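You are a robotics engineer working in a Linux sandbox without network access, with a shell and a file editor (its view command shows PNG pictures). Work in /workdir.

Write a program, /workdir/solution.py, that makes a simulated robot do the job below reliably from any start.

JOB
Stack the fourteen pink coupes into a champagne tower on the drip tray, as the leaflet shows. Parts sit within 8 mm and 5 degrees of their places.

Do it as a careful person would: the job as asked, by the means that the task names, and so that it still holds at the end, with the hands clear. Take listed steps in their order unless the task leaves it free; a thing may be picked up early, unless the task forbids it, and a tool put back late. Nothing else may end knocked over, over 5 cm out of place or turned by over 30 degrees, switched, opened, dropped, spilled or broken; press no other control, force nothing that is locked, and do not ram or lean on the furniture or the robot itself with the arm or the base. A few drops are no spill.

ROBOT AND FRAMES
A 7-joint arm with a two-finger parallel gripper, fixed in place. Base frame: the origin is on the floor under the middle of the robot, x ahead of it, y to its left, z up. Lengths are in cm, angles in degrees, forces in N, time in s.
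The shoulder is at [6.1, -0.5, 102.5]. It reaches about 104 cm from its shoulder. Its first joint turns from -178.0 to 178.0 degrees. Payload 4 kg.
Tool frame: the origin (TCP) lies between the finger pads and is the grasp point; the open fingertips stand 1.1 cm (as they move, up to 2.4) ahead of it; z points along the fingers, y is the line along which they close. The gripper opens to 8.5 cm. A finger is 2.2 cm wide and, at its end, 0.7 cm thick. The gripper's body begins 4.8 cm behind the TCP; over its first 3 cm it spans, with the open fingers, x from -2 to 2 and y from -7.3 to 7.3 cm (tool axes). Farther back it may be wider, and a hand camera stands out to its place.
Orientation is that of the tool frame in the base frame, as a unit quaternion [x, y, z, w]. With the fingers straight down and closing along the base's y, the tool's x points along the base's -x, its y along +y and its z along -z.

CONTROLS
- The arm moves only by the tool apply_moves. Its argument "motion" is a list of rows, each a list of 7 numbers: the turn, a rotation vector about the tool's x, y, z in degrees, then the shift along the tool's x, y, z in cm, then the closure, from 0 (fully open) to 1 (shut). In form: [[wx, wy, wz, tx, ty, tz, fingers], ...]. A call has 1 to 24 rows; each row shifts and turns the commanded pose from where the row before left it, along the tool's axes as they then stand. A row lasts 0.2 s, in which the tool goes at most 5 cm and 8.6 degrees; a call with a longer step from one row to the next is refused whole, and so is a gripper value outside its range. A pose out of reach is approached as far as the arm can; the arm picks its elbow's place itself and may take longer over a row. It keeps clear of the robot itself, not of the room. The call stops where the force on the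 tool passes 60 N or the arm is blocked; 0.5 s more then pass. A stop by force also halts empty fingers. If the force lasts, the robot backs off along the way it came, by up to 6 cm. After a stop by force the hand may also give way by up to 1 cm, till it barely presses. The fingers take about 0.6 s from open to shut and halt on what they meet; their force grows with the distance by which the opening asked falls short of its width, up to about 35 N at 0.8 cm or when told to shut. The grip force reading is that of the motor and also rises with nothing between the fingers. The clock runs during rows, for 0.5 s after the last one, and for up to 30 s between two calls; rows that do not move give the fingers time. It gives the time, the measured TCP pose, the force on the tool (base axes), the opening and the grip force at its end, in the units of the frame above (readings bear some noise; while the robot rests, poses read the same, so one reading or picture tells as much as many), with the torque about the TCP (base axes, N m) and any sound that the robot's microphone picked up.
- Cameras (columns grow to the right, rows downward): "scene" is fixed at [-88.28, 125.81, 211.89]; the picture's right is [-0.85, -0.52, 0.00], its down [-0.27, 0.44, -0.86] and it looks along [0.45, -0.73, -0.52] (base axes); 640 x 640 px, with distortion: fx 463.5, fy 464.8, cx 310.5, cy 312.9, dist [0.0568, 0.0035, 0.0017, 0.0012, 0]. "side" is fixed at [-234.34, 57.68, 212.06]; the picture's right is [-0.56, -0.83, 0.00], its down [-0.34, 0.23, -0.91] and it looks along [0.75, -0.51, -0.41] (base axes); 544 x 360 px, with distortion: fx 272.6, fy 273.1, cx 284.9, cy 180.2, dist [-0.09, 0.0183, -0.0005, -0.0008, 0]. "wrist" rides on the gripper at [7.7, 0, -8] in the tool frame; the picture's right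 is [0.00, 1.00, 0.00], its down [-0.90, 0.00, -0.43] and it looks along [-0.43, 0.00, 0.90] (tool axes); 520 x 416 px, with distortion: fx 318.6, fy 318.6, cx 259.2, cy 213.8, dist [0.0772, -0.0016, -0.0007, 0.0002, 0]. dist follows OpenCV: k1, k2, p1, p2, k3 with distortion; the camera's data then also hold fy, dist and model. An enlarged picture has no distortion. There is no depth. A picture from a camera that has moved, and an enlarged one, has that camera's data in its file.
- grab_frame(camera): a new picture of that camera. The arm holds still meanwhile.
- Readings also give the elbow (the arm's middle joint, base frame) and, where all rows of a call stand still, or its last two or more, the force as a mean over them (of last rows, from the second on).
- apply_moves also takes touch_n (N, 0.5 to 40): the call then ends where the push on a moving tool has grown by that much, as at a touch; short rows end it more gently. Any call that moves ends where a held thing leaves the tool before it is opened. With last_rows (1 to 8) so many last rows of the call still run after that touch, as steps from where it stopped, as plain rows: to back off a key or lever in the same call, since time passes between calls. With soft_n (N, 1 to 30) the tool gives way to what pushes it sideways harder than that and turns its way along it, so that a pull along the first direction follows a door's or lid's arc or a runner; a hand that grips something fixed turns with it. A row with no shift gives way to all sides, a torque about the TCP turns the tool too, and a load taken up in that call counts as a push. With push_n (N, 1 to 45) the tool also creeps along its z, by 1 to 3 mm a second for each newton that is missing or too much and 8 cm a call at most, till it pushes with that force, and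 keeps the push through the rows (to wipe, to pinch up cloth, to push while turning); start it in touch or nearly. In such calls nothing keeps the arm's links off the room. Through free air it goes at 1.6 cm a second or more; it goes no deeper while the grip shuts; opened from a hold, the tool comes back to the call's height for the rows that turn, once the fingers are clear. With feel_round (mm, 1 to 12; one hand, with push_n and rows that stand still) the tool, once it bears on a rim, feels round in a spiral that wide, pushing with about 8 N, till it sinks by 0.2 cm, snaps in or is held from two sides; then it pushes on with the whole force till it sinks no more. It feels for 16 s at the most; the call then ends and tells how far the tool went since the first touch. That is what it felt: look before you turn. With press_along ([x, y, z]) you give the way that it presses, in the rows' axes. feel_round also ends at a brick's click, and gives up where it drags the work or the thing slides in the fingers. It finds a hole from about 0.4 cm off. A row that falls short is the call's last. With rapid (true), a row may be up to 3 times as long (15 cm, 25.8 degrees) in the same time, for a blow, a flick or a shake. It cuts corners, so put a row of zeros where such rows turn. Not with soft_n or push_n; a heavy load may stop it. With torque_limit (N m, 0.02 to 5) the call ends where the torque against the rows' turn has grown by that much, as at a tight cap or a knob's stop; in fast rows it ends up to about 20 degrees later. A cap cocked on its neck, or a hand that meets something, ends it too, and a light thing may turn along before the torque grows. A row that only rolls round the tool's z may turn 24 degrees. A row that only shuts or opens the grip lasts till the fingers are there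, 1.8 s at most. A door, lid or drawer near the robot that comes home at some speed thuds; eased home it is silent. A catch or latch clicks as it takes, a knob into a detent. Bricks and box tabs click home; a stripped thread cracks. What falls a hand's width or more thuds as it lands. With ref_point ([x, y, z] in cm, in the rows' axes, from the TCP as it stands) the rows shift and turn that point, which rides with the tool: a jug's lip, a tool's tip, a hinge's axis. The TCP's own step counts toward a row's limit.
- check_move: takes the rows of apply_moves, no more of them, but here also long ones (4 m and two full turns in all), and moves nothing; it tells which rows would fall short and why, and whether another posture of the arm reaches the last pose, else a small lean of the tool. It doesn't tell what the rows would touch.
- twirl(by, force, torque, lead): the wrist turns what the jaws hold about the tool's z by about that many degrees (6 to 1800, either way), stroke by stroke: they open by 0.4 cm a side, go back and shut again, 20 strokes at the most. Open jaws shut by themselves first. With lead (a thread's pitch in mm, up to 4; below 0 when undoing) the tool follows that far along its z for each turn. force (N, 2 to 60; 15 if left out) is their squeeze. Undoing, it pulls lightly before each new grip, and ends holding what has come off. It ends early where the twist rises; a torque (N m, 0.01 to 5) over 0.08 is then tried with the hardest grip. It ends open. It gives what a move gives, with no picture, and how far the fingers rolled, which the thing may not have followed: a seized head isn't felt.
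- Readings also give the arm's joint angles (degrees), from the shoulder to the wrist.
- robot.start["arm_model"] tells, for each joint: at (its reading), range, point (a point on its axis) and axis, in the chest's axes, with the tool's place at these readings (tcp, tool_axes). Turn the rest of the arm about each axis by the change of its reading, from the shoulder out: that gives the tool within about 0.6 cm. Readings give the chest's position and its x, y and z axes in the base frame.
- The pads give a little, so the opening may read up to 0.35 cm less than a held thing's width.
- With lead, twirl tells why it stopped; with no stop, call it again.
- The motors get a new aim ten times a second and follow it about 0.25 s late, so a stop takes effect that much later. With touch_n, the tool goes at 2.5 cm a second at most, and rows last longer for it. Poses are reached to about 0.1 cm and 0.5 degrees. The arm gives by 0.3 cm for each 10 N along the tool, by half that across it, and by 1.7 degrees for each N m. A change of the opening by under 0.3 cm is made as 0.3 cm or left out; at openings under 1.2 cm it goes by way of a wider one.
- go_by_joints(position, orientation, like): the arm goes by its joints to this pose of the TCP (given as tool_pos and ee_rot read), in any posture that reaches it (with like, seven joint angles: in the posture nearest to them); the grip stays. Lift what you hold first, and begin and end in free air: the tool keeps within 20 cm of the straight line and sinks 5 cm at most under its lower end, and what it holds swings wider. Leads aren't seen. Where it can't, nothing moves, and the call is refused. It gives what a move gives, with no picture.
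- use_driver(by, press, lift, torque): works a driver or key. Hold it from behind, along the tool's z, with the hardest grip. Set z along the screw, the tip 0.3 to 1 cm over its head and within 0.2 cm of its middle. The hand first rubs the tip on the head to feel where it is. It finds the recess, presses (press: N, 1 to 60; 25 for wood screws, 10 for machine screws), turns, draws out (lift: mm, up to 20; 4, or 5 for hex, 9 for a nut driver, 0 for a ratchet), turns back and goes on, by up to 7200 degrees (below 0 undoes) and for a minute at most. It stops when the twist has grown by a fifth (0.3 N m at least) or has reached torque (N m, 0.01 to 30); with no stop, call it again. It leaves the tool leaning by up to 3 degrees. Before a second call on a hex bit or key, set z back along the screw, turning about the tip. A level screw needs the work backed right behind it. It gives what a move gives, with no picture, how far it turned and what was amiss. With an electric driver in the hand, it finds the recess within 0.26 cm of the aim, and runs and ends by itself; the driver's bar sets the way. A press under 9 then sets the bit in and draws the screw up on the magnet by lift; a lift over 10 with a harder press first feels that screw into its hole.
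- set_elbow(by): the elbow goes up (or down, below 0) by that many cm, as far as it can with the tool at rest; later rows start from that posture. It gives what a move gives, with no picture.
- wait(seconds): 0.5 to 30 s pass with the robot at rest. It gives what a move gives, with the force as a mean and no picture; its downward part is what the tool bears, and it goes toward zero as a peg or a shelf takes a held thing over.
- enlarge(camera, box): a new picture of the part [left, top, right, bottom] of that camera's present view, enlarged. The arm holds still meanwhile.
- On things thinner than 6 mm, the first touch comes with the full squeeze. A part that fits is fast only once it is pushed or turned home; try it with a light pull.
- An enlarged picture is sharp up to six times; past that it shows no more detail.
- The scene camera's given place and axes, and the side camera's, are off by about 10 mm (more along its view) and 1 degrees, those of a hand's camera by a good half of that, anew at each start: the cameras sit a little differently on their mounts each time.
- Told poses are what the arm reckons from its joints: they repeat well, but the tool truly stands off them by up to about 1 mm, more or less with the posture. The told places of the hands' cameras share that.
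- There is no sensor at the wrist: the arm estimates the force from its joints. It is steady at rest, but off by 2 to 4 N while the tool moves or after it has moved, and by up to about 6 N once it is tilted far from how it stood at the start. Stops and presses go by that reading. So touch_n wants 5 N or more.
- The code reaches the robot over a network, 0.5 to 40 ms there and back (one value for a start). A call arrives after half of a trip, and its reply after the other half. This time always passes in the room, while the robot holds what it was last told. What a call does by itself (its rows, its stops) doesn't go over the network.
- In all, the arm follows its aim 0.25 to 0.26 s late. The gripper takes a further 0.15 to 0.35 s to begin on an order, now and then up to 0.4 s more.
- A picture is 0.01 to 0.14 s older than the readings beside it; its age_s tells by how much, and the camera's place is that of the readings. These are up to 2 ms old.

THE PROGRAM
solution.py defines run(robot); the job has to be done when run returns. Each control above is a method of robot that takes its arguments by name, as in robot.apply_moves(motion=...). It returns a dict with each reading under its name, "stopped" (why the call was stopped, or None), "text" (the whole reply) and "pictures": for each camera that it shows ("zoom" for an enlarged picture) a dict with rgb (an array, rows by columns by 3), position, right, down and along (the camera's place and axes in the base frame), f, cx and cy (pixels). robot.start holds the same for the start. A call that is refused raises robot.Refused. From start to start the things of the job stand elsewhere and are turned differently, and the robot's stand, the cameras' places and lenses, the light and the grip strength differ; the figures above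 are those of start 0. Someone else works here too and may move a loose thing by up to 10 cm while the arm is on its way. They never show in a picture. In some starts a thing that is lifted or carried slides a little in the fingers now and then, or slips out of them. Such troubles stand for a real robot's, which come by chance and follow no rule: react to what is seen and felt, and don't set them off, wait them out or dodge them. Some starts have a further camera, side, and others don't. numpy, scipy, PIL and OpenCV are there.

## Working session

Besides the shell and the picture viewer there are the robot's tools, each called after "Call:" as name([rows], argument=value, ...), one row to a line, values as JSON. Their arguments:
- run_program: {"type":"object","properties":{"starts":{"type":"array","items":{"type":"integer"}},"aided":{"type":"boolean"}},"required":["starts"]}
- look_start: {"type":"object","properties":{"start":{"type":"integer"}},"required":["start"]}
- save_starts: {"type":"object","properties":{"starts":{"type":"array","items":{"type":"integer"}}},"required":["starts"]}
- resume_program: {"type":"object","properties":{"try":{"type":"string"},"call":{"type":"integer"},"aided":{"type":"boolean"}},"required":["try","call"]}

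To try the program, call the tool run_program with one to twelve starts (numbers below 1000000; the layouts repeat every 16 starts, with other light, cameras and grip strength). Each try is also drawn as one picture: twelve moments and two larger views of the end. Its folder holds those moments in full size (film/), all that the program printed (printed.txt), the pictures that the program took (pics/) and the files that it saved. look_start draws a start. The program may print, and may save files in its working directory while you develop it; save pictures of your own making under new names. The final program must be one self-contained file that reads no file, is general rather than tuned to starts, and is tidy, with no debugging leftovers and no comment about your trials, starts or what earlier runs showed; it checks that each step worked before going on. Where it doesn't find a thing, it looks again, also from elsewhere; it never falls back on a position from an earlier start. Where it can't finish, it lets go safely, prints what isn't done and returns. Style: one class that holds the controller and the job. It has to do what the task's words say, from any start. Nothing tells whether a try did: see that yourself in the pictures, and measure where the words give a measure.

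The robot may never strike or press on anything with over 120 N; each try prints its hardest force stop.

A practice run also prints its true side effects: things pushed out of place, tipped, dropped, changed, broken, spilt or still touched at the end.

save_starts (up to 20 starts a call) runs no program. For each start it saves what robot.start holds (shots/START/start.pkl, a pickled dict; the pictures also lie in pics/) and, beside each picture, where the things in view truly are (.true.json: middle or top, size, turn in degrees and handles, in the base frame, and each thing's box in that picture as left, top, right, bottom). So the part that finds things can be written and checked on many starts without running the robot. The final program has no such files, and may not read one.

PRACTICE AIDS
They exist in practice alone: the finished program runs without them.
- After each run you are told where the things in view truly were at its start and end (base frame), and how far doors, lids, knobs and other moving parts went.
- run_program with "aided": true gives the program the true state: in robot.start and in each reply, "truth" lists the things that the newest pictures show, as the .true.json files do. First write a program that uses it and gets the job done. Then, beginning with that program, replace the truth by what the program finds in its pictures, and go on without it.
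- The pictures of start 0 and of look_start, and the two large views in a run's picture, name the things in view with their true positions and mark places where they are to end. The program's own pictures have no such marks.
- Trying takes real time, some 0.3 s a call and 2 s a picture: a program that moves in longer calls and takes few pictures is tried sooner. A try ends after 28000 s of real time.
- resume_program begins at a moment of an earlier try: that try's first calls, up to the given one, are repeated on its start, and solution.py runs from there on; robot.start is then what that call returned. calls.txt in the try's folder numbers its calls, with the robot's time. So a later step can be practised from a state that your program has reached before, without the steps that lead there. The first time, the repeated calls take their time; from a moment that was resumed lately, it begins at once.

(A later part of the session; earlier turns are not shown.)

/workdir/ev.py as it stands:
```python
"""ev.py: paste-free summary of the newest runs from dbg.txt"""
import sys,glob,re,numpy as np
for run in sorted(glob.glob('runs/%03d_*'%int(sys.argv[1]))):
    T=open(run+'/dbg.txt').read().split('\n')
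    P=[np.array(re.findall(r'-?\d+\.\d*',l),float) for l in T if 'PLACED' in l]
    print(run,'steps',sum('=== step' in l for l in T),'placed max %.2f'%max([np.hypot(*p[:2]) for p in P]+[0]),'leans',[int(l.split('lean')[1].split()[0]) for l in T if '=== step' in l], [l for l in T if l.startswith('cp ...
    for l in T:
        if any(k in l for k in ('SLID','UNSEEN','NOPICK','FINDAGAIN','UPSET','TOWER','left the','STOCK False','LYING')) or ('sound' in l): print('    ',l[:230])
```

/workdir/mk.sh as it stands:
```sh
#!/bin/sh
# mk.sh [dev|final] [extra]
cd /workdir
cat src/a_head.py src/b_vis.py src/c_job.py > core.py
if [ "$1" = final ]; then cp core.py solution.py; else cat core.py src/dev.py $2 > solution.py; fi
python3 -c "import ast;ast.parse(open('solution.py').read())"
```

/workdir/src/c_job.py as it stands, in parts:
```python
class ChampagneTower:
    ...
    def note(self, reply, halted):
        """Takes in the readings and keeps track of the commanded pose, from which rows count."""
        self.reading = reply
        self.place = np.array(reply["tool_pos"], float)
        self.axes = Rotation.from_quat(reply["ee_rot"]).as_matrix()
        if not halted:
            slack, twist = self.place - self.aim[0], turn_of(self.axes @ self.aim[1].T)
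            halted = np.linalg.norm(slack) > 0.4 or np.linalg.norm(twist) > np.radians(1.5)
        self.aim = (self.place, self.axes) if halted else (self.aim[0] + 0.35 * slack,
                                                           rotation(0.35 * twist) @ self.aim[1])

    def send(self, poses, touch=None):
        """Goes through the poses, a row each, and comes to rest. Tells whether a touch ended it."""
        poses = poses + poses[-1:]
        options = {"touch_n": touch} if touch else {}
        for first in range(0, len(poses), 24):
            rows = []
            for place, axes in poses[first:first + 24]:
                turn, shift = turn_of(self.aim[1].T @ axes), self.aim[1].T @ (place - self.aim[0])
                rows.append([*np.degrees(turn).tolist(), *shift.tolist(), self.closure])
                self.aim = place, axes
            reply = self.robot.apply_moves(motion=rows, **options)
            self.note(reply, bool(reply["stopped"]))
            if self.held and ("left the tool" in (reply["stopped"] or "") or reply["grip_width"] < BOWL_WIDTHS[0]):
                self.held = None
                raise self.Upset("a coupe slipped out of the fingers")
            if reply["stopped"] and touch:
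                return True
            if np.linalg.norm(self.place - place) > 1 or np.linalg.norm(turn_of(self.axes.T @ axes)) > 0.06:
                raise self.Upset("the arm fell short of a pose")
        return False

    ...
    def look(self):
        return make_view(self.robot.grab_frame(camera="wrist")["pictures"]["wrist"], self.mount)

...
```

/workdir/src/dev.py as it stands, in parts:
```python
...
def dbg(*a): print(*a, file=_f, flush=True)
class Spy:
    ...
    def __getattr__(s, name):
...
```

```bash
cd /workdir && cat > b6.py <<'E'

class DropSpy(Spy):
    armed = None
    def apply_moves(s, **kw):
        call = Spy.__getattr__(s, 'apply_moves')
        if s.armed is not None:
            rows = [list(r) for r in kw['motion']]
            if s.armed >= len(rows):
                s.armed -= len(rows)
            else:
                k = s.armed; s.armed = None
                rows = rows[:k + 3]
                for r in rows[k:]: r[6] = 0.0
                r = dict(call(motion=rows)); r['stopped'] = 'the held thing left the tool'
                dbg('FORCED DROP at', r['tool_pos'])
                return r
        return call(**kw)
class Dropper(Dev):
    carries = 0
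    def put(s, rim, axes, rest):
        s.flying = s.carries == s.when
        s.carries += 1
        super().put(rim, axes, rest)
    def send(s, poses, touch=None):
        if getattr(s, 'flying', False):
            s.flying = False; s.robot.armed = int(s.share * max(len(poses) - 2, 1))
        return super().send(poses, touch)
def run(robot):
    spy = DropSpy(robot); j = spy.job = Dropper(spy)
    g = np.random.default_rng(int(robot.start['pictures']['wrist']['rgb'].astype(int).sum()))
    j.when, j.share = g.integers(0, 14), g.random()
    dbg('PLAN DROP', j.when, j.share)
    try: j.run()
    finally:
        pickle.dump(spy.log, open('log.pkl', 'wb')); dbg('cpu', time.process_time())
E
./mk.sh dev b6.py && sed -i "s/'LYING')/'LYING','DROP','STRAYS')/" ev.py
```

```text
(no output)
```

Call:
run_program(starts=[0,1,2,3,4,5,6,7,8,9,10,11], aided=true)

```text
start 0: the program ran to its end; ended at 631 s after 365 calls; force stops 0; side effects: none; picture: runs/024_start0/film.png
truly, at the start (base frame, cm): drip tray middle [45.6, 24.4, 74.8], turned -45.0 degrees; champagne coupe middle [21.7, 30.8, 78.9], turned 143.0 degrees; champagne coupe middle [28.2, 42.2, 78.9], turned 129.0 degrees; champagne coupe middle [40.0, 47.7, 78.9], turned 143.0 degrees; champagne coupe middle [12.3, 43.7, 78.9], turned 100.0 degrees; champagne coupe middle [0.0, 56.8, 78.9], turned -8.0 degrees; champagne coupe middle [42.2, 62.9, 78.9], turned 106.0 degrees; champagne coupe middle [28.7, 58.5, 78.9], turned 21.0 degrees; champagne coupe middle [80.3, -5.9, 78.9], turned -116.0 degrees; champagne coupe middle [63.2, 10.2, 78.9], turned 134.0 degrees; champagne coupe middle [70.0, 33.7, 78.9], turned -61.0 degrees; champagne coupe middle [52.3, 0.1, 78.9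], turned -27.0 degrees; champagne coupe middle [68.4, 1.1, 78.9], turned 48.0 degrees; champagne coupe middle [75.9, 19.4, 78.9], turned 130.0 degrees; champagne coupe middle [70.6, -14.9, 78.9], turned -163.0 degrees
truly, at the end (base frame, cm): drip tray middle [45.6, 24.4, 74.8], turned -45.0 degrees; champagne coupe middle [45.7, 24.4, 99.0], turned 111.0 degrees; champagne coupe middle [51.6, 24.4, 89.2], turned 45.0 degrees; champagne coupe middle [39.8, 18.5, 79.4], turned 87.0 degrees; champagne coupe middle [45.8, 18.5, 89.2], turned 17.0 degrees; champagne coupe middle [45.7, 30.5, 89.2], turned -67.0 degrees; champagne coupe middle [57.6, 24.4, 79.4], turned 20.0 degrees; champagne coupe middle [45.7, 24.4, 79.4], turned -46.0 degrees; champagne coupe middle [45.6, 36.3, 79.4], turned -69.0 degrees; champagne coupe middle [45.8, 12.5, 79.4], turned 126.0 degrees; champagne coupe middle [39.7, 30.4, 79.4], turned -46.0 degrees; champagne coupe middle [39.7, 24.5, 89.2], turned 9.0 degrees; champagne coupe middle [51.8, 18.5, 79.4], turned 58.0 degrees; champagne coupe middle [51.7, 30.4, 79.4], turned 88.0 degrees; champagne coupe middle [34.0, 24.6, 79.4], turned -107.0 degrees
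Setback: a coupe slipped out of the fingers.
The tower of fourteen coupes stands.

start 1: the program ran to its end; ended at 769 s after 427 calls; force stops 0; side effects: none; picture: runs/024_start1/film.png
truly, at the start (base frame, cm): drip tray middle [38.5, 38.5, 74.8], turned -45.0 degrees; champagne coupe middle [11.6, 48.2, 78.9], turned -22.0 degrees; champagne coupe middle [25.7, 55.2, 78.9], turned 141.0 degrees; champagne coupe middle [49.9, 62.5, 78.9], turned 136.0 degrees; champagne coupe middle [10.3, 62.9, 78.9], turned -40.0 degrees; champagne coupe middle [14.4, 78.4, 78.9], turned -101.0 degrees; champagne coupe middle [33.1, 63.0, 78.9], turned 130.0 degrees; champagne coupe middle [-1.4, 67.6, 78.9], turned -83.0 degrees; champagne coupe middle [54.0, 22.8, 78.9], turned -175.0 degrees; champagne coupe middle [55.3, 51.5, 78.9], turned 56.0 degrees; champagne coupe middle [70.8, 31.0, 78.9], turned 90.0 degrees; champagne coupe middle [70.9, 2.8, 78.9], turned -83.0 degrees; champagne coupe middle [66.8, 15.9, 78.9], turned 147.0 degrees; champagne coupe middle [44.8, 14.0, 78.9], turned -42.0 degrees; champagne coupe middle [54.3, 6.2, 78.9], turned -35.0 degrees
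truly, at the end (base frame, cm): drip tray middle [38.5, 38.5, 74.8], turned -45.0 degrees; champagne coupe middle [38.6, 32.6, 89.2], turned -106.0 degrees; champagne coupe middle [38.6, 44.5, 89.2], turned 125.0 degrees; champagne coupe middle [44.6, 44.4, 79.4], turned -175.0 degrees; champagne coupe middle [32.5, 32.6, 79.4], turned -35.0 degrees; champagne coupe middle [38.6, 50.3, 79.4], turned -127.0 degrees; champagne coupe middle [38.6, 38.5, 79.4], turned 152.0 degrees; champagne coupe middle [44.6, 32.5, 79.4], turned -90.0 degrees; champagne coupe middle [44.6, 38.4, 89.2], turned 139.0 degrees; champagne coupe middle [32.6, 44.5, 79.4], turned 69.0 degrees; champagne coupe middle [50.5, 38.6, 79.4], turned 41.0 degrees; champagne coupe middle [26.7, 38.6, 79.4], turned -117.0 degrees; champagne coupe middle [38.6, 26.7, 79.4], turned 131.0 degrees; champagne coupe middle [38.6, 38.6, 99.0], turned -12.0 degrees; champagne coupe middle [32.8, 38.6, 89.2], turned 13.0 degrees
Setback: a coupe slipped out of the fingers.
The tower of fourteen coupes stands.

start 2: the program ran to its end; ended at 685 s after 395 calls; force stops 0; side effects: none; picture: runs/024_start2/film.png
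truly, at the start (base frame, cm): drip tray middle [43.6, -15.4, 74.8], turned -90.0 degrees; champagne coupe middle [33.6, 4.9, 78.9], turned 94.0 degrees; champagne coupe middle [44.7, 7.5, 78.9], turned 87.0 degrees; champagne coupe middle [66.5, -0.2, 78.9], turned 92.0 degrees; champagne coupe middle [32.7, 16.8, 78.9], turned 58.0 degrees; champagne coupe middle [46.2, 18.5, 78.9], turned -109.0 degrees; champagne coupe middle [61.8, 26.7, 78.9], turned -65.0 degrees; champagne coupe middle [41.2, 33.4, 78.9], turned -9.0 degrees; champagne coupe middle [31.2, -36.7, 78.9], turned 89.0 degrees; champagne coupe middle [46.2, -37.2, 78.9], turned 97.0 degrees; champagne coupe middle [57.9, -41.4, 78.9], turned 108.0 degrees; champagne coupe middle [27.0, -47.6, 78.9], turned 175.0 degrees; champagne coupe middle [37.7, -47.9, 78.9], turned 171.0 degrees; champagne coupe middle [51.2, -60.4, 78.9], turned 151.0 degrees; champagne coupe middle [37.5, -59.3, 78.9], turned -6.0 degrees
truly, at the end (base frame, cm): drip tray middle [43.6, -15.4, 74.8], turned -90.0 degrees; champagne coupe middle [43.6, -15.4, 99.0], turned 38.0 degrees; champagne coupe middle [39.4, -11.2, 89.2], turned 57.0 degrees; champagne coupe middle [43.6, -15.4, 79.4], turned 45.0 degrees; champagne coupe middle [39.5, -19.7, 89.2], turned -19.0 degrees; champagne coupe middle [47.9, -19.9, 89.2], turned 156.0 degrees; champagne coupe middle [43.7, -7.0, 79.4], turned -102.0 degrees; champagne coupe middle [35.3, -23.8, 79.4], turned -96.0 degrees; champagne coupe middle [47.9, -11.2, 89.2], turned -146.0 degrees; champagne coupe middle [35.3, -7.0, 79.4], turned 126.0 degrees; champagne coupe middle [52.0, -23.8, 79.4], turned 85.0 degrees; champagne coupe middle [35.2, -15.5, 79.4],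 turned -161.0 degrees; champagne coupe middle [43.8, -23.9, 79.4], turned -180.0 degrees; champagne coupe middle [52.0, -6.9, 79.4], turned -165.0 degrees; champagne coupe middle [52.1, -15.5, 79.4], turned -13.0 degrees
Setback: a coupe slipped out of the fingers.
The tower of fourteen coupes stands.

start 3: the program ran to its end; ended at 742 s after 421 calls; force stops 0; side effects: none; picture: runs/024_start3/film.png
truly, at the start (base frame, cm): drip tray middle [44.4, 20.9, 74.8], turned -45.0 degrees; champagne coupe middle [23.4, 28.8, 78.9], turned -131.0 degrees; champagne coupe middle [30.6, 40.3, 78.9], turned 125.0 degrees; champagne coupe middle [52.4, 50.7, 78.9], turned 96.0 degrees; champagne coupe middle [14.7, 59.6, 78.9], turned -85.0 degrees; champagne coupe middle [21.0, 47.5, 78.9], turned 129.0 degrees; champagne coupe middle [43.2, 67.8, 78.9], turned 56.0 degrees; champagne coupe middle [7.5, 44.3, 78.9], turned 145.0 degrees; champagne coupe middle [54.0, 0.8, 78.9], turned 135.0 degrees; champagne coupe middle [62.7, 10.4, 78.9], turned 132.0 degrees; champagne coupe middle [68.6, 26.9, 78.9], turned 125.0 degrees; champagne coupe middle [60.4, -10.5, 78.9], turned -7.0 degrees; champagne coupe middle [72.2, 3.0, 78.9], turned 117.0 degrees; champagne coupe middle [81.5, 12.7, 78.9], turned -32.0 degrees; champagne coupe middle [84.4, -9.3, 78.9], turned 8.0 degrees
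truly, at the end (base frame, cm): drip tray middle [44.4, 20.9, 74.8], turned -45.0 degrees; champagne coupe middle [44.4, 20.9, 99.0], turned 178.0 degrees; champagne coupe middle [38.5, 20.9, 89.2], turned 99.0 degrees; champagne coupe middle [56.3, 20.8, 79.4], turned 26.0 degrees; champagne coupe middle [32.5, 21.0, 79.4], turned -128.0 degrees; champagne coupe middle [44.5, 27.0, 89.2], turned 86.0 degrees; champagne coupe middle [38.5, 26.8, 79.4], turned 64.0 degrees; champagne coupe middle [44.4, 15.1, 89.2], turned 58.0 degrees; champagne coupe middle [50.4, 20.8, 89.2], turned 126.0 degrees; champagne coupe middle [38.5, 15.0, 79.4], turned 126.0 degrees; champagne coupe middle [50.2, 15.0, 79.4], turned -169.0 degrees; champagne coupe middle [44.4, 9.1, 79.4], turned 2.0 degrees; champagne coupe middle [44.4, 20.9, 79.4], turned 113.0 degrees; champagne coupe middle [50.3, 26.9, 79.4], turned -66.0 degrees; champagne coupe middle [44.5, 32.8, 79.4], turned 55.0 degrees
Setback: a coupe slipped out of the fingers.
The tower of fourteen coupes stands.

start 4: the program ran to its end; ended at 815 s after 451 calls; force stops 0; side effects: none; picture: runs/024_start4/film.png
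truly, at the start (base frame, cm): drip tray middle [38.5, 31.5, 74.8], turned -45.0 degrees; champagne coupe middle [14.9, 40.7, 78.9], turned -40.0 degrees; champagne coupe middle [23.8, 45.8, 78.9], turned 138.0 degrees; champagne coupe middle [31.8, 54.8, 78.9], turned 142.0 degrees; champagne coupe middle [-3.7, 54.8, 78.9], turned 42.0 degrees; champagne coupe middle [16.2, 54.2, 78.9], turned 54.0 degrees; champagne coupe middle [28.6, 70.7, 78.9], turned 69.0 degrees; champagne coupe middle [4.4, 67.1, 78.9], turned -88.0 degrees; champagne coupe middle [46.3, 7.1, 78.9], turned -26.0 degrees; champagne coupe middle [55.7, 16.3, 78.9], turned 151.0 degrees; champagne coupe middle [68.9, 26.3, 78.9], turned -122.0 degrees; champagne coupe middle [54.6, -1.3, 78.9], turned 137.0 degrees; champagne coupe middle [62.0, 5.2, 78.9], turned 135.0 degrees; champagne coupe middle [77.3, 9.9, 78.9], turned -41.0 degrees; champagne coupe middle [64.5, -11.0, 78.9], turned -122.0 degrees
truly, at the end (base frame, cm): drip tray middle [38.5, 31.5, 74.8], turned -45.0 degrees; champagne coupe middle [32.6, 31.5, 89.2], turned -63.0 degrees; champagne coupe middle [38.5, 37.5, 89.2], turned 118.0 degrees; champagne coupe middle [38.5, 31.4, 79.4], turned 76.0 degrees; champagne coupe middle [26.6, 31.5, 79.4], turned -2.0 degrees; champagne coupe middle [32.7, 25.5, 79.4], turned 66.0 degrees; champagne coupe middle [38.4, 43.2, 79.4], turned 49.0 degrees; champagne coupe middle [32.6, 37.3, 79.4], turned -121.0 degrees; champagne coupe middle [38.6, 25.5, 89.2], turned -18.0 degrees; champagne coupe middle [38.7, 19.4, 79.4], turned 133.0 degrees; champagne coupe middle [50.5, 31.6, 79.4], turned -165.0 degrees; champagne coupe middle [44.6, 31.4, 89.2], turned -28.0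 degrees; champagne coupe middle [44.5, 25.6, 79.4], turned 123.0 degrees; champagne coupe middle [44.4, 37.3, 79.4], turned 56.0 degrees; champagne coupe middle [38.6, 31.4, 99.0], turned 49.0 degrees
Setback: a coupe slipped out of the fingers.
Setback: a fallen coupe has rolled on.
The tower of fourteen coupes stands.

start 5: the program ran to its end; ended at 1775 s after 912 calls; force stops 0; side effects: tower coupe broken; picture: runs/024_start5/film.png
truly, at the start (base frame, cm): drip tray middle [45.6, 31.5, 74.8], turned -45.0 degrees; champagne coupe middle [21.0, 40.1, 78.9], turned 135.0 degrees; champagne coupe middle [18.1, 67.5, 78.9], turned -140.0 degrees; champagne coupe middle [34.8, 51.5, 78.9], turned 17.0 degrees; champagne coupe middle [14.4, 48.5, 78.9], turned 132.0 degrees; champagne coupe middle [28.2, 61.5, 78.9], turned 134.0 degrees; champagne coupe middle [36.4, 69.8, 78.9], turned -54.0 degrees; champagne coupe middle [6.9, 60.0, 78.9], turned -65.0 degrees; champagne coupe middle [52.9, 8.0, 78.9], turned -53.0 degrees; champagne coupe middle [63.8, 19.8, 78.9], turned 150.0 degrees; champagne coupe middle [77.4, 26.3, 78.9], turned 135.0 degrees; champagne coupe middle [60.7, 0.7, 78.9], turned 133.0 degrees; champagne coupe middle [71.2, 8.5, 78.9], turned 143.0 degrees; champagne coupe middle [83.2, 13.4, 78.9], turned 61.0 degrees; champagne coupe middle [72.5, -11.1, 78.9], turned -75.0 degrees
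truly, at the end (base frame, cm): drip tray middle [45.6, 31.5, 74.8], turned -45.0 degrees; champagne coupe middle [45.7, 25.6, 89.2], turned 64.0 degrees; champagne coupe middle [39.7, 37.4, 79.4], turned 173.0 degrees; champagne coupe middle [39.8, 25.6, 79.4], turned -22.0 degrees; champagne coupe middle [51.6, 31.6, 89.2], turned 35.0 degrees; champagne coupe middle [45.8, 19.7, 79.4], turned 60.0 degrees; champagne coupe middle [57.6, 31.6, 79.4], turned -145.0 degrees; champagne coupe middle [-1269.8, -560.3, -6002.1], turned 161.0 degrees; champagne coupe middle [39.7, 31.6, 89.2], turned -19.0 degrees; champagne coupe middle [33.7, 31.5, 79.4], turned 180.0 degrees; champagne coupe middle [51.7, 37.5, 79.4], turned 89.0 degrees; champagne coupe middle [45.6, 37.5, 89.2], turned 177.0 degrees; champagne coupe middle [51.5, 25.5, 79.4], turned 135.0 degrees; champagne coupe middle [45.6, 43.4, 79.4], turned 97.0 degrees; champagne coupe middle [45.7, 31.4, 79.4], turned 22.0 degrees
Setback: a coupe slipped out of the fingers.
Setback: no coupe can be brought to the next place.
Setback: no coupe can be brought to the next place.
Setback: no coupe can be brought to the next place.
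Setback: no coupe can be brought to the next place.
Setback: no coupe can be brought to the next place.
Setback: no coupe can be brought to the next place.
Setback: no coupe can be brought to the next place.
Setback: no coupe can be brought to the next place.
Not done: 1 of the tower's places are not seen to be filled; 0 coupes lie fallen.

start 6: the program ran to its end; ended at 1376 s after 693 calls; force stops 0; side effects: none; picture: runs/024_start6/film.png
truly, at the start (base frame, cm): drip tray middle [36.9, 35.8, 74.8], turned -48.0 degrees; champagne coupe middle [13.6, 42.0, 78.9], turned -48.0 degrees; champagne coupe middle [19.4, 50.6, 78.9], turned 135.0 degrees; champagne coupe middle [29.6, 62.9, 78.9], turned -79.0 degrees; champagne coupe middle [2.8, 51.8, 78.9], turned 135.0 degrees; champagne coupe middle [11.3, 57.0, 78.9], turned 135.0 degrees; champagne coupe middle [29.2, 82.0, 78.9], turned 14.0 degrees; champagne coupe middle [3.2, 67.4, 78.9], turned 128.0 degrees; champagne coupe middle [42.9, 11.0, 78.9], turned 137.0 degrees; champagne coupe middle [52.2, 17.5, 78.9], turned 135.0 degrees; champagne coupe middle [62.2, 28.8, 78.9], turned 129.0 degrees; champagne coupe middle [57.8, 4.4, 78.9], turned 142.0 degrees; champagne coupe middle [67.7, 11.8, 78.9], turned -169.0 degrees; champagne coupe middle [77.2, 21.1, 78.9], turned 55.0 degrees; champagne coupe middle [61.8, -10.0, 78.9], turned -147.0 degrees
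truly, at the end (base frame, cm): drip tray middle [36.9, 35.8, 74.8], turned -48.0 degrees; champagne coupe middle [20.8, 43.3, 77.9], turned -142.0 degrees; champagne coupe middle [36.4, 24.0, 79.4], turned 58.0 degrees; champagne coupe middle [31.3, 42.1, 79.4], turned -90.0 degrees; champagne coupe middle [35.1, 77.3, 77.6], turned -117.0 degrees; champagne coupe middle [25.5, 37.0, 79.4], turned 179.0 degrees; champagne coupe middle [37.6, 47.7, 79.4], turned -4.0 degrees; champagne coupe middle [48.8, 35.2, 79.4], turned 135.0 degrees; champagne coupe middle [42.9, 11.0, 78.9], turned 137.0 degrees; champagne coupe middle [42.7, 35.5, 89.2], turned -148.0 degrees; champagne coupe middle [36.9, 35.9, 79.4], turned -169.0 degrees; champagne coupe middle [37.3, 41.8, 89.2], turned -169.0 degrees; champagne coupe middle [42.6, 29.6, 79.4], turned 180.0 degrees; champagne coupe middle [43.3, 41.4, 79.4], turned 142.0 degrees; champagne coupe middle [30.7, 30.2, 79.4], turned -50.0 degrees
Setback: a coupe slipped out of the fingers.
Setback: a coupe slipped out of the fingers.
Setback: a fallen coupe has rolled on.
Setback: a fallen coupe has rolled on.
Setback: a fallen coupe has rolled on.
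Setback: a fallen coupe has rolled on.
Setback: a fallen coupe has rolled on.
Setback: a fallen coupe has rolled on.
Setback: a fallen coupe has rolled on.
Not done: 4 of the tower's places are not seen to be filled; 2 coupes lie fallen.

start 7: the program ran to its end; ended at 679 s after 397 calls; force stops 0; side effects: none; picture: runs/024_start7/film.png
truly, at the start (base frame, cm): drip tray middle [47.2, -10.4, 74.8], turned -86.0 degrees; champagne coupe middle [31.0, 11.3, 78.9], turned 87.0 degrees; champagne coupe middle [47.5, 12.1, 78.9], turned -99.0 degrees; champagne coupe middle [64.8, 13.6, 78.9], turned 79.0 degrees; champagne coupe middle [33.9, 27.3, 78.9], turned 71.0 degrees; champagne coupe middle [45.5, 23.5, 78.9], turned 93.0 degrees; champagne coupe middle [63.3, 27.8, 78.9], turned -128.0 degrees; champagne coupe middle [49.2, 36.3, 78.9], turned 170.0 degrees; champagne coupe middle [33.0, -31.7, 78.9], turned 89.0 degrees; champagne coupe middle [44.6, -33.4, 78.9], turned 96.0 degrees; champagne coupe middle [57.5, -33.3, 78.9], turned 51.0 degrees; champagne coupe middle [33.1, -46.7, 78.9], turned 98.0 degrees; champagne coupe middle [45.6, -48.9, 78.9], turned -89.0 degrees; champagne coupe middle [60.2, -48.8, 78.9], turned -81.0 degrees; champagne coupe middle [43.0, -64.0, 78.9], turned 3.0 degrees
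truly, at the end (base frame, cm): drip tray middle [47.2, -10.4, 74.8], turned -86.0 degrees; champagne coupe middle [47.2, -10.5, 99.0], turned 52.0 degrees; champagne coupe middle [51.6, -14.5, 89.2], turned -177.0 degrees; champagne coupe middle [47.8, -18.8, 79.4], turned 22.0 degrees; champagne coupe middle [43.4, -15.0, 89.2], turned -20.0 degrees; champagne coupe middle [51.1, -6.0, 89.2], turned 44.0 degrees; champagne coupe middle [56.3, -18.2, 79.4], turned 141.0 degrees; champagne coupe middle [38.1, -2.6, 79.4], turned 126.0 degrees; champagne coupe middle [42.8, -6.6, 89.2], turned 127.0 degrees; champagne coupe middle [39.4, -19.3, 79.4], turned 81.0 degrees; champagne coupe middle [47.2, -10.5, 79.4], turned 40.0 degrees; champagne coupe middle [38.8, -11.0, 79.4], turned 123.0 degrees; champagne coupe middle [46.6, -2.2, 79.4], turned -42.0 degrees; champagne coupe middle [55.5, -9.9, 79.4], turned -110.0 degrees; champagne coupe middle [54.9, -1.7, 79.4], turned 73.0 degrees
Setback: a coupe slipped out of the fingers.
Setback: a coupe slipped out of the fingers.
The tower of fourteen coupes stands.

start 8: the program ran to its end; ended at 945 s after 550 calls; force stops 0; side effects: none; picture: runs/024_start8/film.png
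truly, at the start (base frame, cm): drip tray middle [44.9, 11.2, 74.8], turned -92.0 degrees; champagne coupe middle [33.0, 32.7, 78.9], turned 92.0 degrees; champagne coupe middle [44.7, 36.5, 78.9], turned -169.0 degrees; champagne coupe middle [78.4, 24.1, 78.9], turned -6.0 degrees; champagne coupe middle [33.6, 46.5, 78.9], turned 92.0 degrees; champagne coupe middle [44.3, 58.4, 78.9], turned -93.0 degrees; champagne coupe middle [58.1, 43.3, 78.9], turned 117.0 degrees; champagne coupe middle [30.9, 61.9, 78.9], turned 24.0 degrees; champagne coupe middle [33.0, -12.6, 78.9], turned 77.0 degrees; champagne coupe middle [50.4, -11.7, 78.9], turned 7.0 degrees; champagne coupe middle [64.7, -13.6, 78.9], turned -36.0 degrees; champagne coupe middle [32.9, -23.5, 78.9], turned 91.0 degrees; champagne coupe middle [44.5, -25.8, 78.9], turned 10.0 degrees; champagne coupe middle [52.1, -36.4, 78.9], turned 2.0 degrees; champagne coupe middle [34.3, -39.5, 78.9], turned -159.0 degrees; leaflet middle [83.4, -21.6, 87.3], turned -91.0 degrees
truly, at the end (base frame, cm): drip tray middle [44.9, 11.2, 74.8], turned -92.0 degrees; champagne coupe middle [33.0, 32.7, 78.9], turned 92.0 degrees; champagne coupe middle [44.7, 36.5, 78.9], turned -169.0 degrees; champagne coupe middle [50.1, 25.4, 77.7], turned 26.0 degrees; champagne coupe middle [33.6, 46.5, 78.9], turned 92.0 degrees; champagne coupe middle [43.2, 13.2, 78.1], turned -13.0 degrees; champagne coupe middle [58.1, 43.3, 78.9], turned 117.0 degrees; champagne coupe middle [30.9, 61.9, 78.9], turned 24.0 degrees; champagne coupe middle [33.0, -12.6, 78.9], turned 77.0 degrees; champagne coupe middle [50.4, -11.7, 78.9], turned 7.0 degrees; champagne coupe middle [64.7, -13.6, 78.9], turned -36.0 degrees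; champagne coupe middle [32.9, -23.5, 78.9], turned 91.0 degrees; champagne coupe middle [44.5, -25.8, 78.9], turned 10.0 degrees; champagne coupe middle [52.1, -36.4, 78.9], turned 2.0 degrees; champagne coupe middle [34.3, -39.5, 78.9], turned -159.0 degrees
Setback: a coupe slipped out of the fingers.
Setback: no coupe can be brought to the next place.
Setback: no coupe can be brought to the next place.
Setback: a coupe would not stand in its place.
Setback: a coupe would not stand in its place.
Setback: a coupe would not stand in its place.
Setback: a coupe would not stand in its place.
Setback: a coupe would not stand in its place.
Not done: 14 of the tower's places are not seen to be filled; 1 coupes lie fallen.

start 9: the program ran to its end; ended at 709 s after 404 calls; force stops 0; side effects: none; picture: runs/024_start9/film.png
truly, at the start (base frame, cm): drip tray middle [39.8, 31.4, 74.8], turned -48.0 degrees; champagne coupe middle [15.0, 40.7, 78.9], turned 129.0 degrees; champagne coupe middle [24.3, 48.1, 78.9], turned 102.0 degrees; champagne coupe middle [33.4, 59.3, 78.9], turned -25.0 degrees; champagne coupe middle [6.0, 46.1, 78.9], turned 132.0 degrees; champagne coupe middle [14.9, 56.2, 78.9], turned 139.0 degrees; champagne coupe middle [20.6, 66.9, 78.9], turned 76.0 degrees; champagne coupe middle [-2.2, 60.7, 78.9], turned -58.0 degrees; champagne coupe middle [49.1, 9.2, 78.9], turned 137.0 degrees; champagne coupe middle [81.2, 21.4, 78.9], turned 129.0 degrees; champagne coupe middle [79.4, 7.5, 78.9], turned -45.0 degrees; champagne coupe middle [53.8, 0.1, 78.9], turned 136.0 degrees; champagne coupe middle [65.3, 6.3, 78.9], turned 123.0 degrees; champagne coupe middle [67.0, 24.5, 78.9], turned 166.0 degrees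; champagne coupe middle [60.4, -8.7, 78.9], turned 137.0 degrees
truly, at the end (base frame, cm): drip tray middle [39.7, 31.4, 74.8], turned -48.0 degrees; champagne coupe middle [39.8, 31.5, 99.0], turned 94.0 degrees; champagne coupe middle [40.1, 37.3, 89.2], turned 80.0 degrees; champagne coupe middle [39.8, 31.4, 79.4], turned -92.0 degrees; champagne coupe middle [33.9, 31.7, 89.2], turned 81.0 degrees; champagne coupe middle [33.5, 25.9, 79.4], turned 145.0 degrees; champagne coupe middle [51.5, 30.9, 79.4], turned -28.0 degrees; champagne coupe middle [45.5, 25.3, 79.4], turned -158.0 degrees; champagne coupe middle [39.5, 25.5, 89.2], turned 122.0 degrees; champagne coupe middle [40.1, 43.2, 79.4], turned 160.0 degrees; champagne coupe middle [46.0, 37.0, 79.4], turned 56.0 degrees; champagne coupe middle [45.7, 31.0, 89.2], turned 129.0 degrees; champagne coupe middle [27.9, 32.1, 79.4], turned 172.0 degrees; champagne coupe middle [34.1, 37.7, 79.4], turned -164.0 degrees; champagne coupe middle [39.1, 19.5, 79.4], turned 88.0 degrees
Setback: a coupe slipped out of the fingers.
The tower of fourteen coupes stands.

start 10: the program ran to its end; ended at 610 s after 344 calls; force stops 0; side effects: none; picture: runs/024_start10/film.png
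truly, at the start (base frame, cm): drip tray middle [44.3, 24.1, 74.8], turned -46.0 degrees; champagne coupe middle [26.7, 52.6, 78.9], turned 158.0 degrees; champagne coupe middle [29.9, 39.7, 78.9], turned 127.0 degrees; champagne coupe middle [48.9, 49.5, 78.9], turned 154.0 degrees; champagne coupe middle [12.9, 42.0, 78.9], turned 121.0 degrees; champagne coupe middle [21.9, 67.9, 78.9], turned -19.0 degrees; champagne coupe middle [48.0, 66.5, 78.9], turned -86.0 degrees; champagne coupe middle [7.2, 55.2, 78.9], turned -137.0 degrees; champagne coupe middle [51.9, -0.9, 78.9], turned 137.0 degrees; champagne coupe middle [68.7, 13.1, 78.9], turned 45.0 degrees; champagne coupe middle [72.4, 25.5, 78.9], turned 123.0 degrees; champagne coupe middle [64.6, -11.7, 78.9], turned -53.0 degrees; champagne coupe middle [74.8, -4.3, 78.9], turned -123.0 degrees; champagne coupe middle [83.1, 10.7, 78.9], turned -119.0 degrees; champagne coupe middle [79.9, -17.4, 78.9], turned -42.0 degrees
truly, at the end (base frame, cm): drip tray middle [44.3, 24.1, 74.8], turned -46.0 degrees; champagne coupe middle [44.5, 30.1, 89.2], turned 128.0 degrees; champagne coupe middle [38.0, 24.0, 89.2], turned 111.0 degrees; champagne coupe middle [32.4, 24.2, 79.4], turned 147.0 degrees; champagne coupe middle [44.4, 24.1, 99.0], turned 73.0 degrees; champagne coupe middle [44.3, 24.1, 79.4], turned -9.0 degrees; champagne coupe middle [44.5, 35.9, 79.4], turned -96.0 degrees; champagne coupe middle [50.4, 23.9, 89.2], turned 114.0 degrees; champagne coupe middle [44.3, 18.1, 89.2], turned 138.0 degrees; champagne coupe middle [38.3, 18.2, 79.4], turned 33.0 degrees; champagne coupe middle [38.4, 30.1, 79.4], turned 146.0 degrees; champagne coupe middle [44.3, 12.2, 79.4], turned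 -44.0 degrees; champagne coupe middle [50.3, 18.1, 79.4], turned -32.0 degrees; champagne coupe middle [50.3, 30.0, 79.4], turned -153.0 degrees; champagne coupe middle [56.1, 23.9, 79.4], turned -52.0 degrees
Setback: a coupe slipped out of the fingers.
The tower of fourteen coupes stands.

start 11: the program ran to its end; ended at 744 s after 421 calls; force stops 0; side effects: none; picture: runs/024_start11/film.png
truly, at the start (base frame, cm): drip tray middle [45.7, 22.7, 74.8], turned -43.0 degrees; champagne coupe middle [22.0, 31.2, 78.9], turned 153.0 degrees; champagne coupe middle [30.8, 39.7, 78.9], turned 120.0 degrees; champagne coupe middle [53.3, 44.8, 78.9], turned 44.0 degrees; champagne coupe middle [13.3, 48.3, 78.9], turned -49.0 degrees; champagne coupe middle [42.1, 54.3, 78.9], turned 47.0 degrees; champagne coupe middle [0.7, 56.6, 78.9], turned -74.0 degrees; champagne coupe middle [27.1, 60.3, 78.9], turned -54.0 degrees; champagne coupe middle [52.5, -0.7, 78.9], turned 32.0 degrees; champagne coupe middle [60.8, 7.7, 78.9], turned 130.0 degrees; champagne coupe middle [72.9, 14.1, 78.9], turned 145.0 degrees; champagne coupe middle [62.1, -8.2, 78.9], turned 134.0 degrees; champagne coupe middle [71.2, -1.3, 78.9], turned 123.0 degrees; champagne coupe middle [85.8, 11.1, 78.9], turned 42.0 degrees; champagne coupe middle [85.7, -5.7, 78.9], turned 58.0 degrees
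truly, at the end (base frame, cm): drip tray middle [45.7, 22.7, 74.8], turned -43.0 degrees; champagne coupe middle [45.7, 22.8, 99.0], turned 120.0 degrees; champagne coupe middle [39.8, 22.6, 89.2], turned 103.0 degrees; champagne coupe middle [51.8, 16.9, 79.4], turned 1.0 degrees; champagne coupe middle [51.7, 22.8, 89.2], turned -149.0 degrees; champagne coupe middle [39.7, 28.6, 79.4], turned 31.0 degrees; champagne coupe middle [40.1, 16.6, 79.4], turned -167.0 degrees; champagne coupe middle [33.8, 22.6, 79.4], turned -85.0 degrees; champagne coupe middle [46.1, 16.7, 89.2], turned 35.0 degrees; champagne coupe middle [45.8, 28.7, 89.2], turned 157.0 degrees; champagne coupe middle [57.4, 23.1, 79.4], turned 113.0 degrees; champagne coupe middle [46.2, 10.9, 79.4], turned 142.0 degrees; champagne coupe middle [45.7, 22.8, 79.4], turned -47.0 degrees; champagne coupe middle [45.2, 34.6, 79.4], turned 76.0 degrees; champagne coupe middle [51.3, 28.9, 79.4], turned 42.0 degrees
Setback: a coupe slipped out of the fingers.
The tower of fourteen coupes stands.
```

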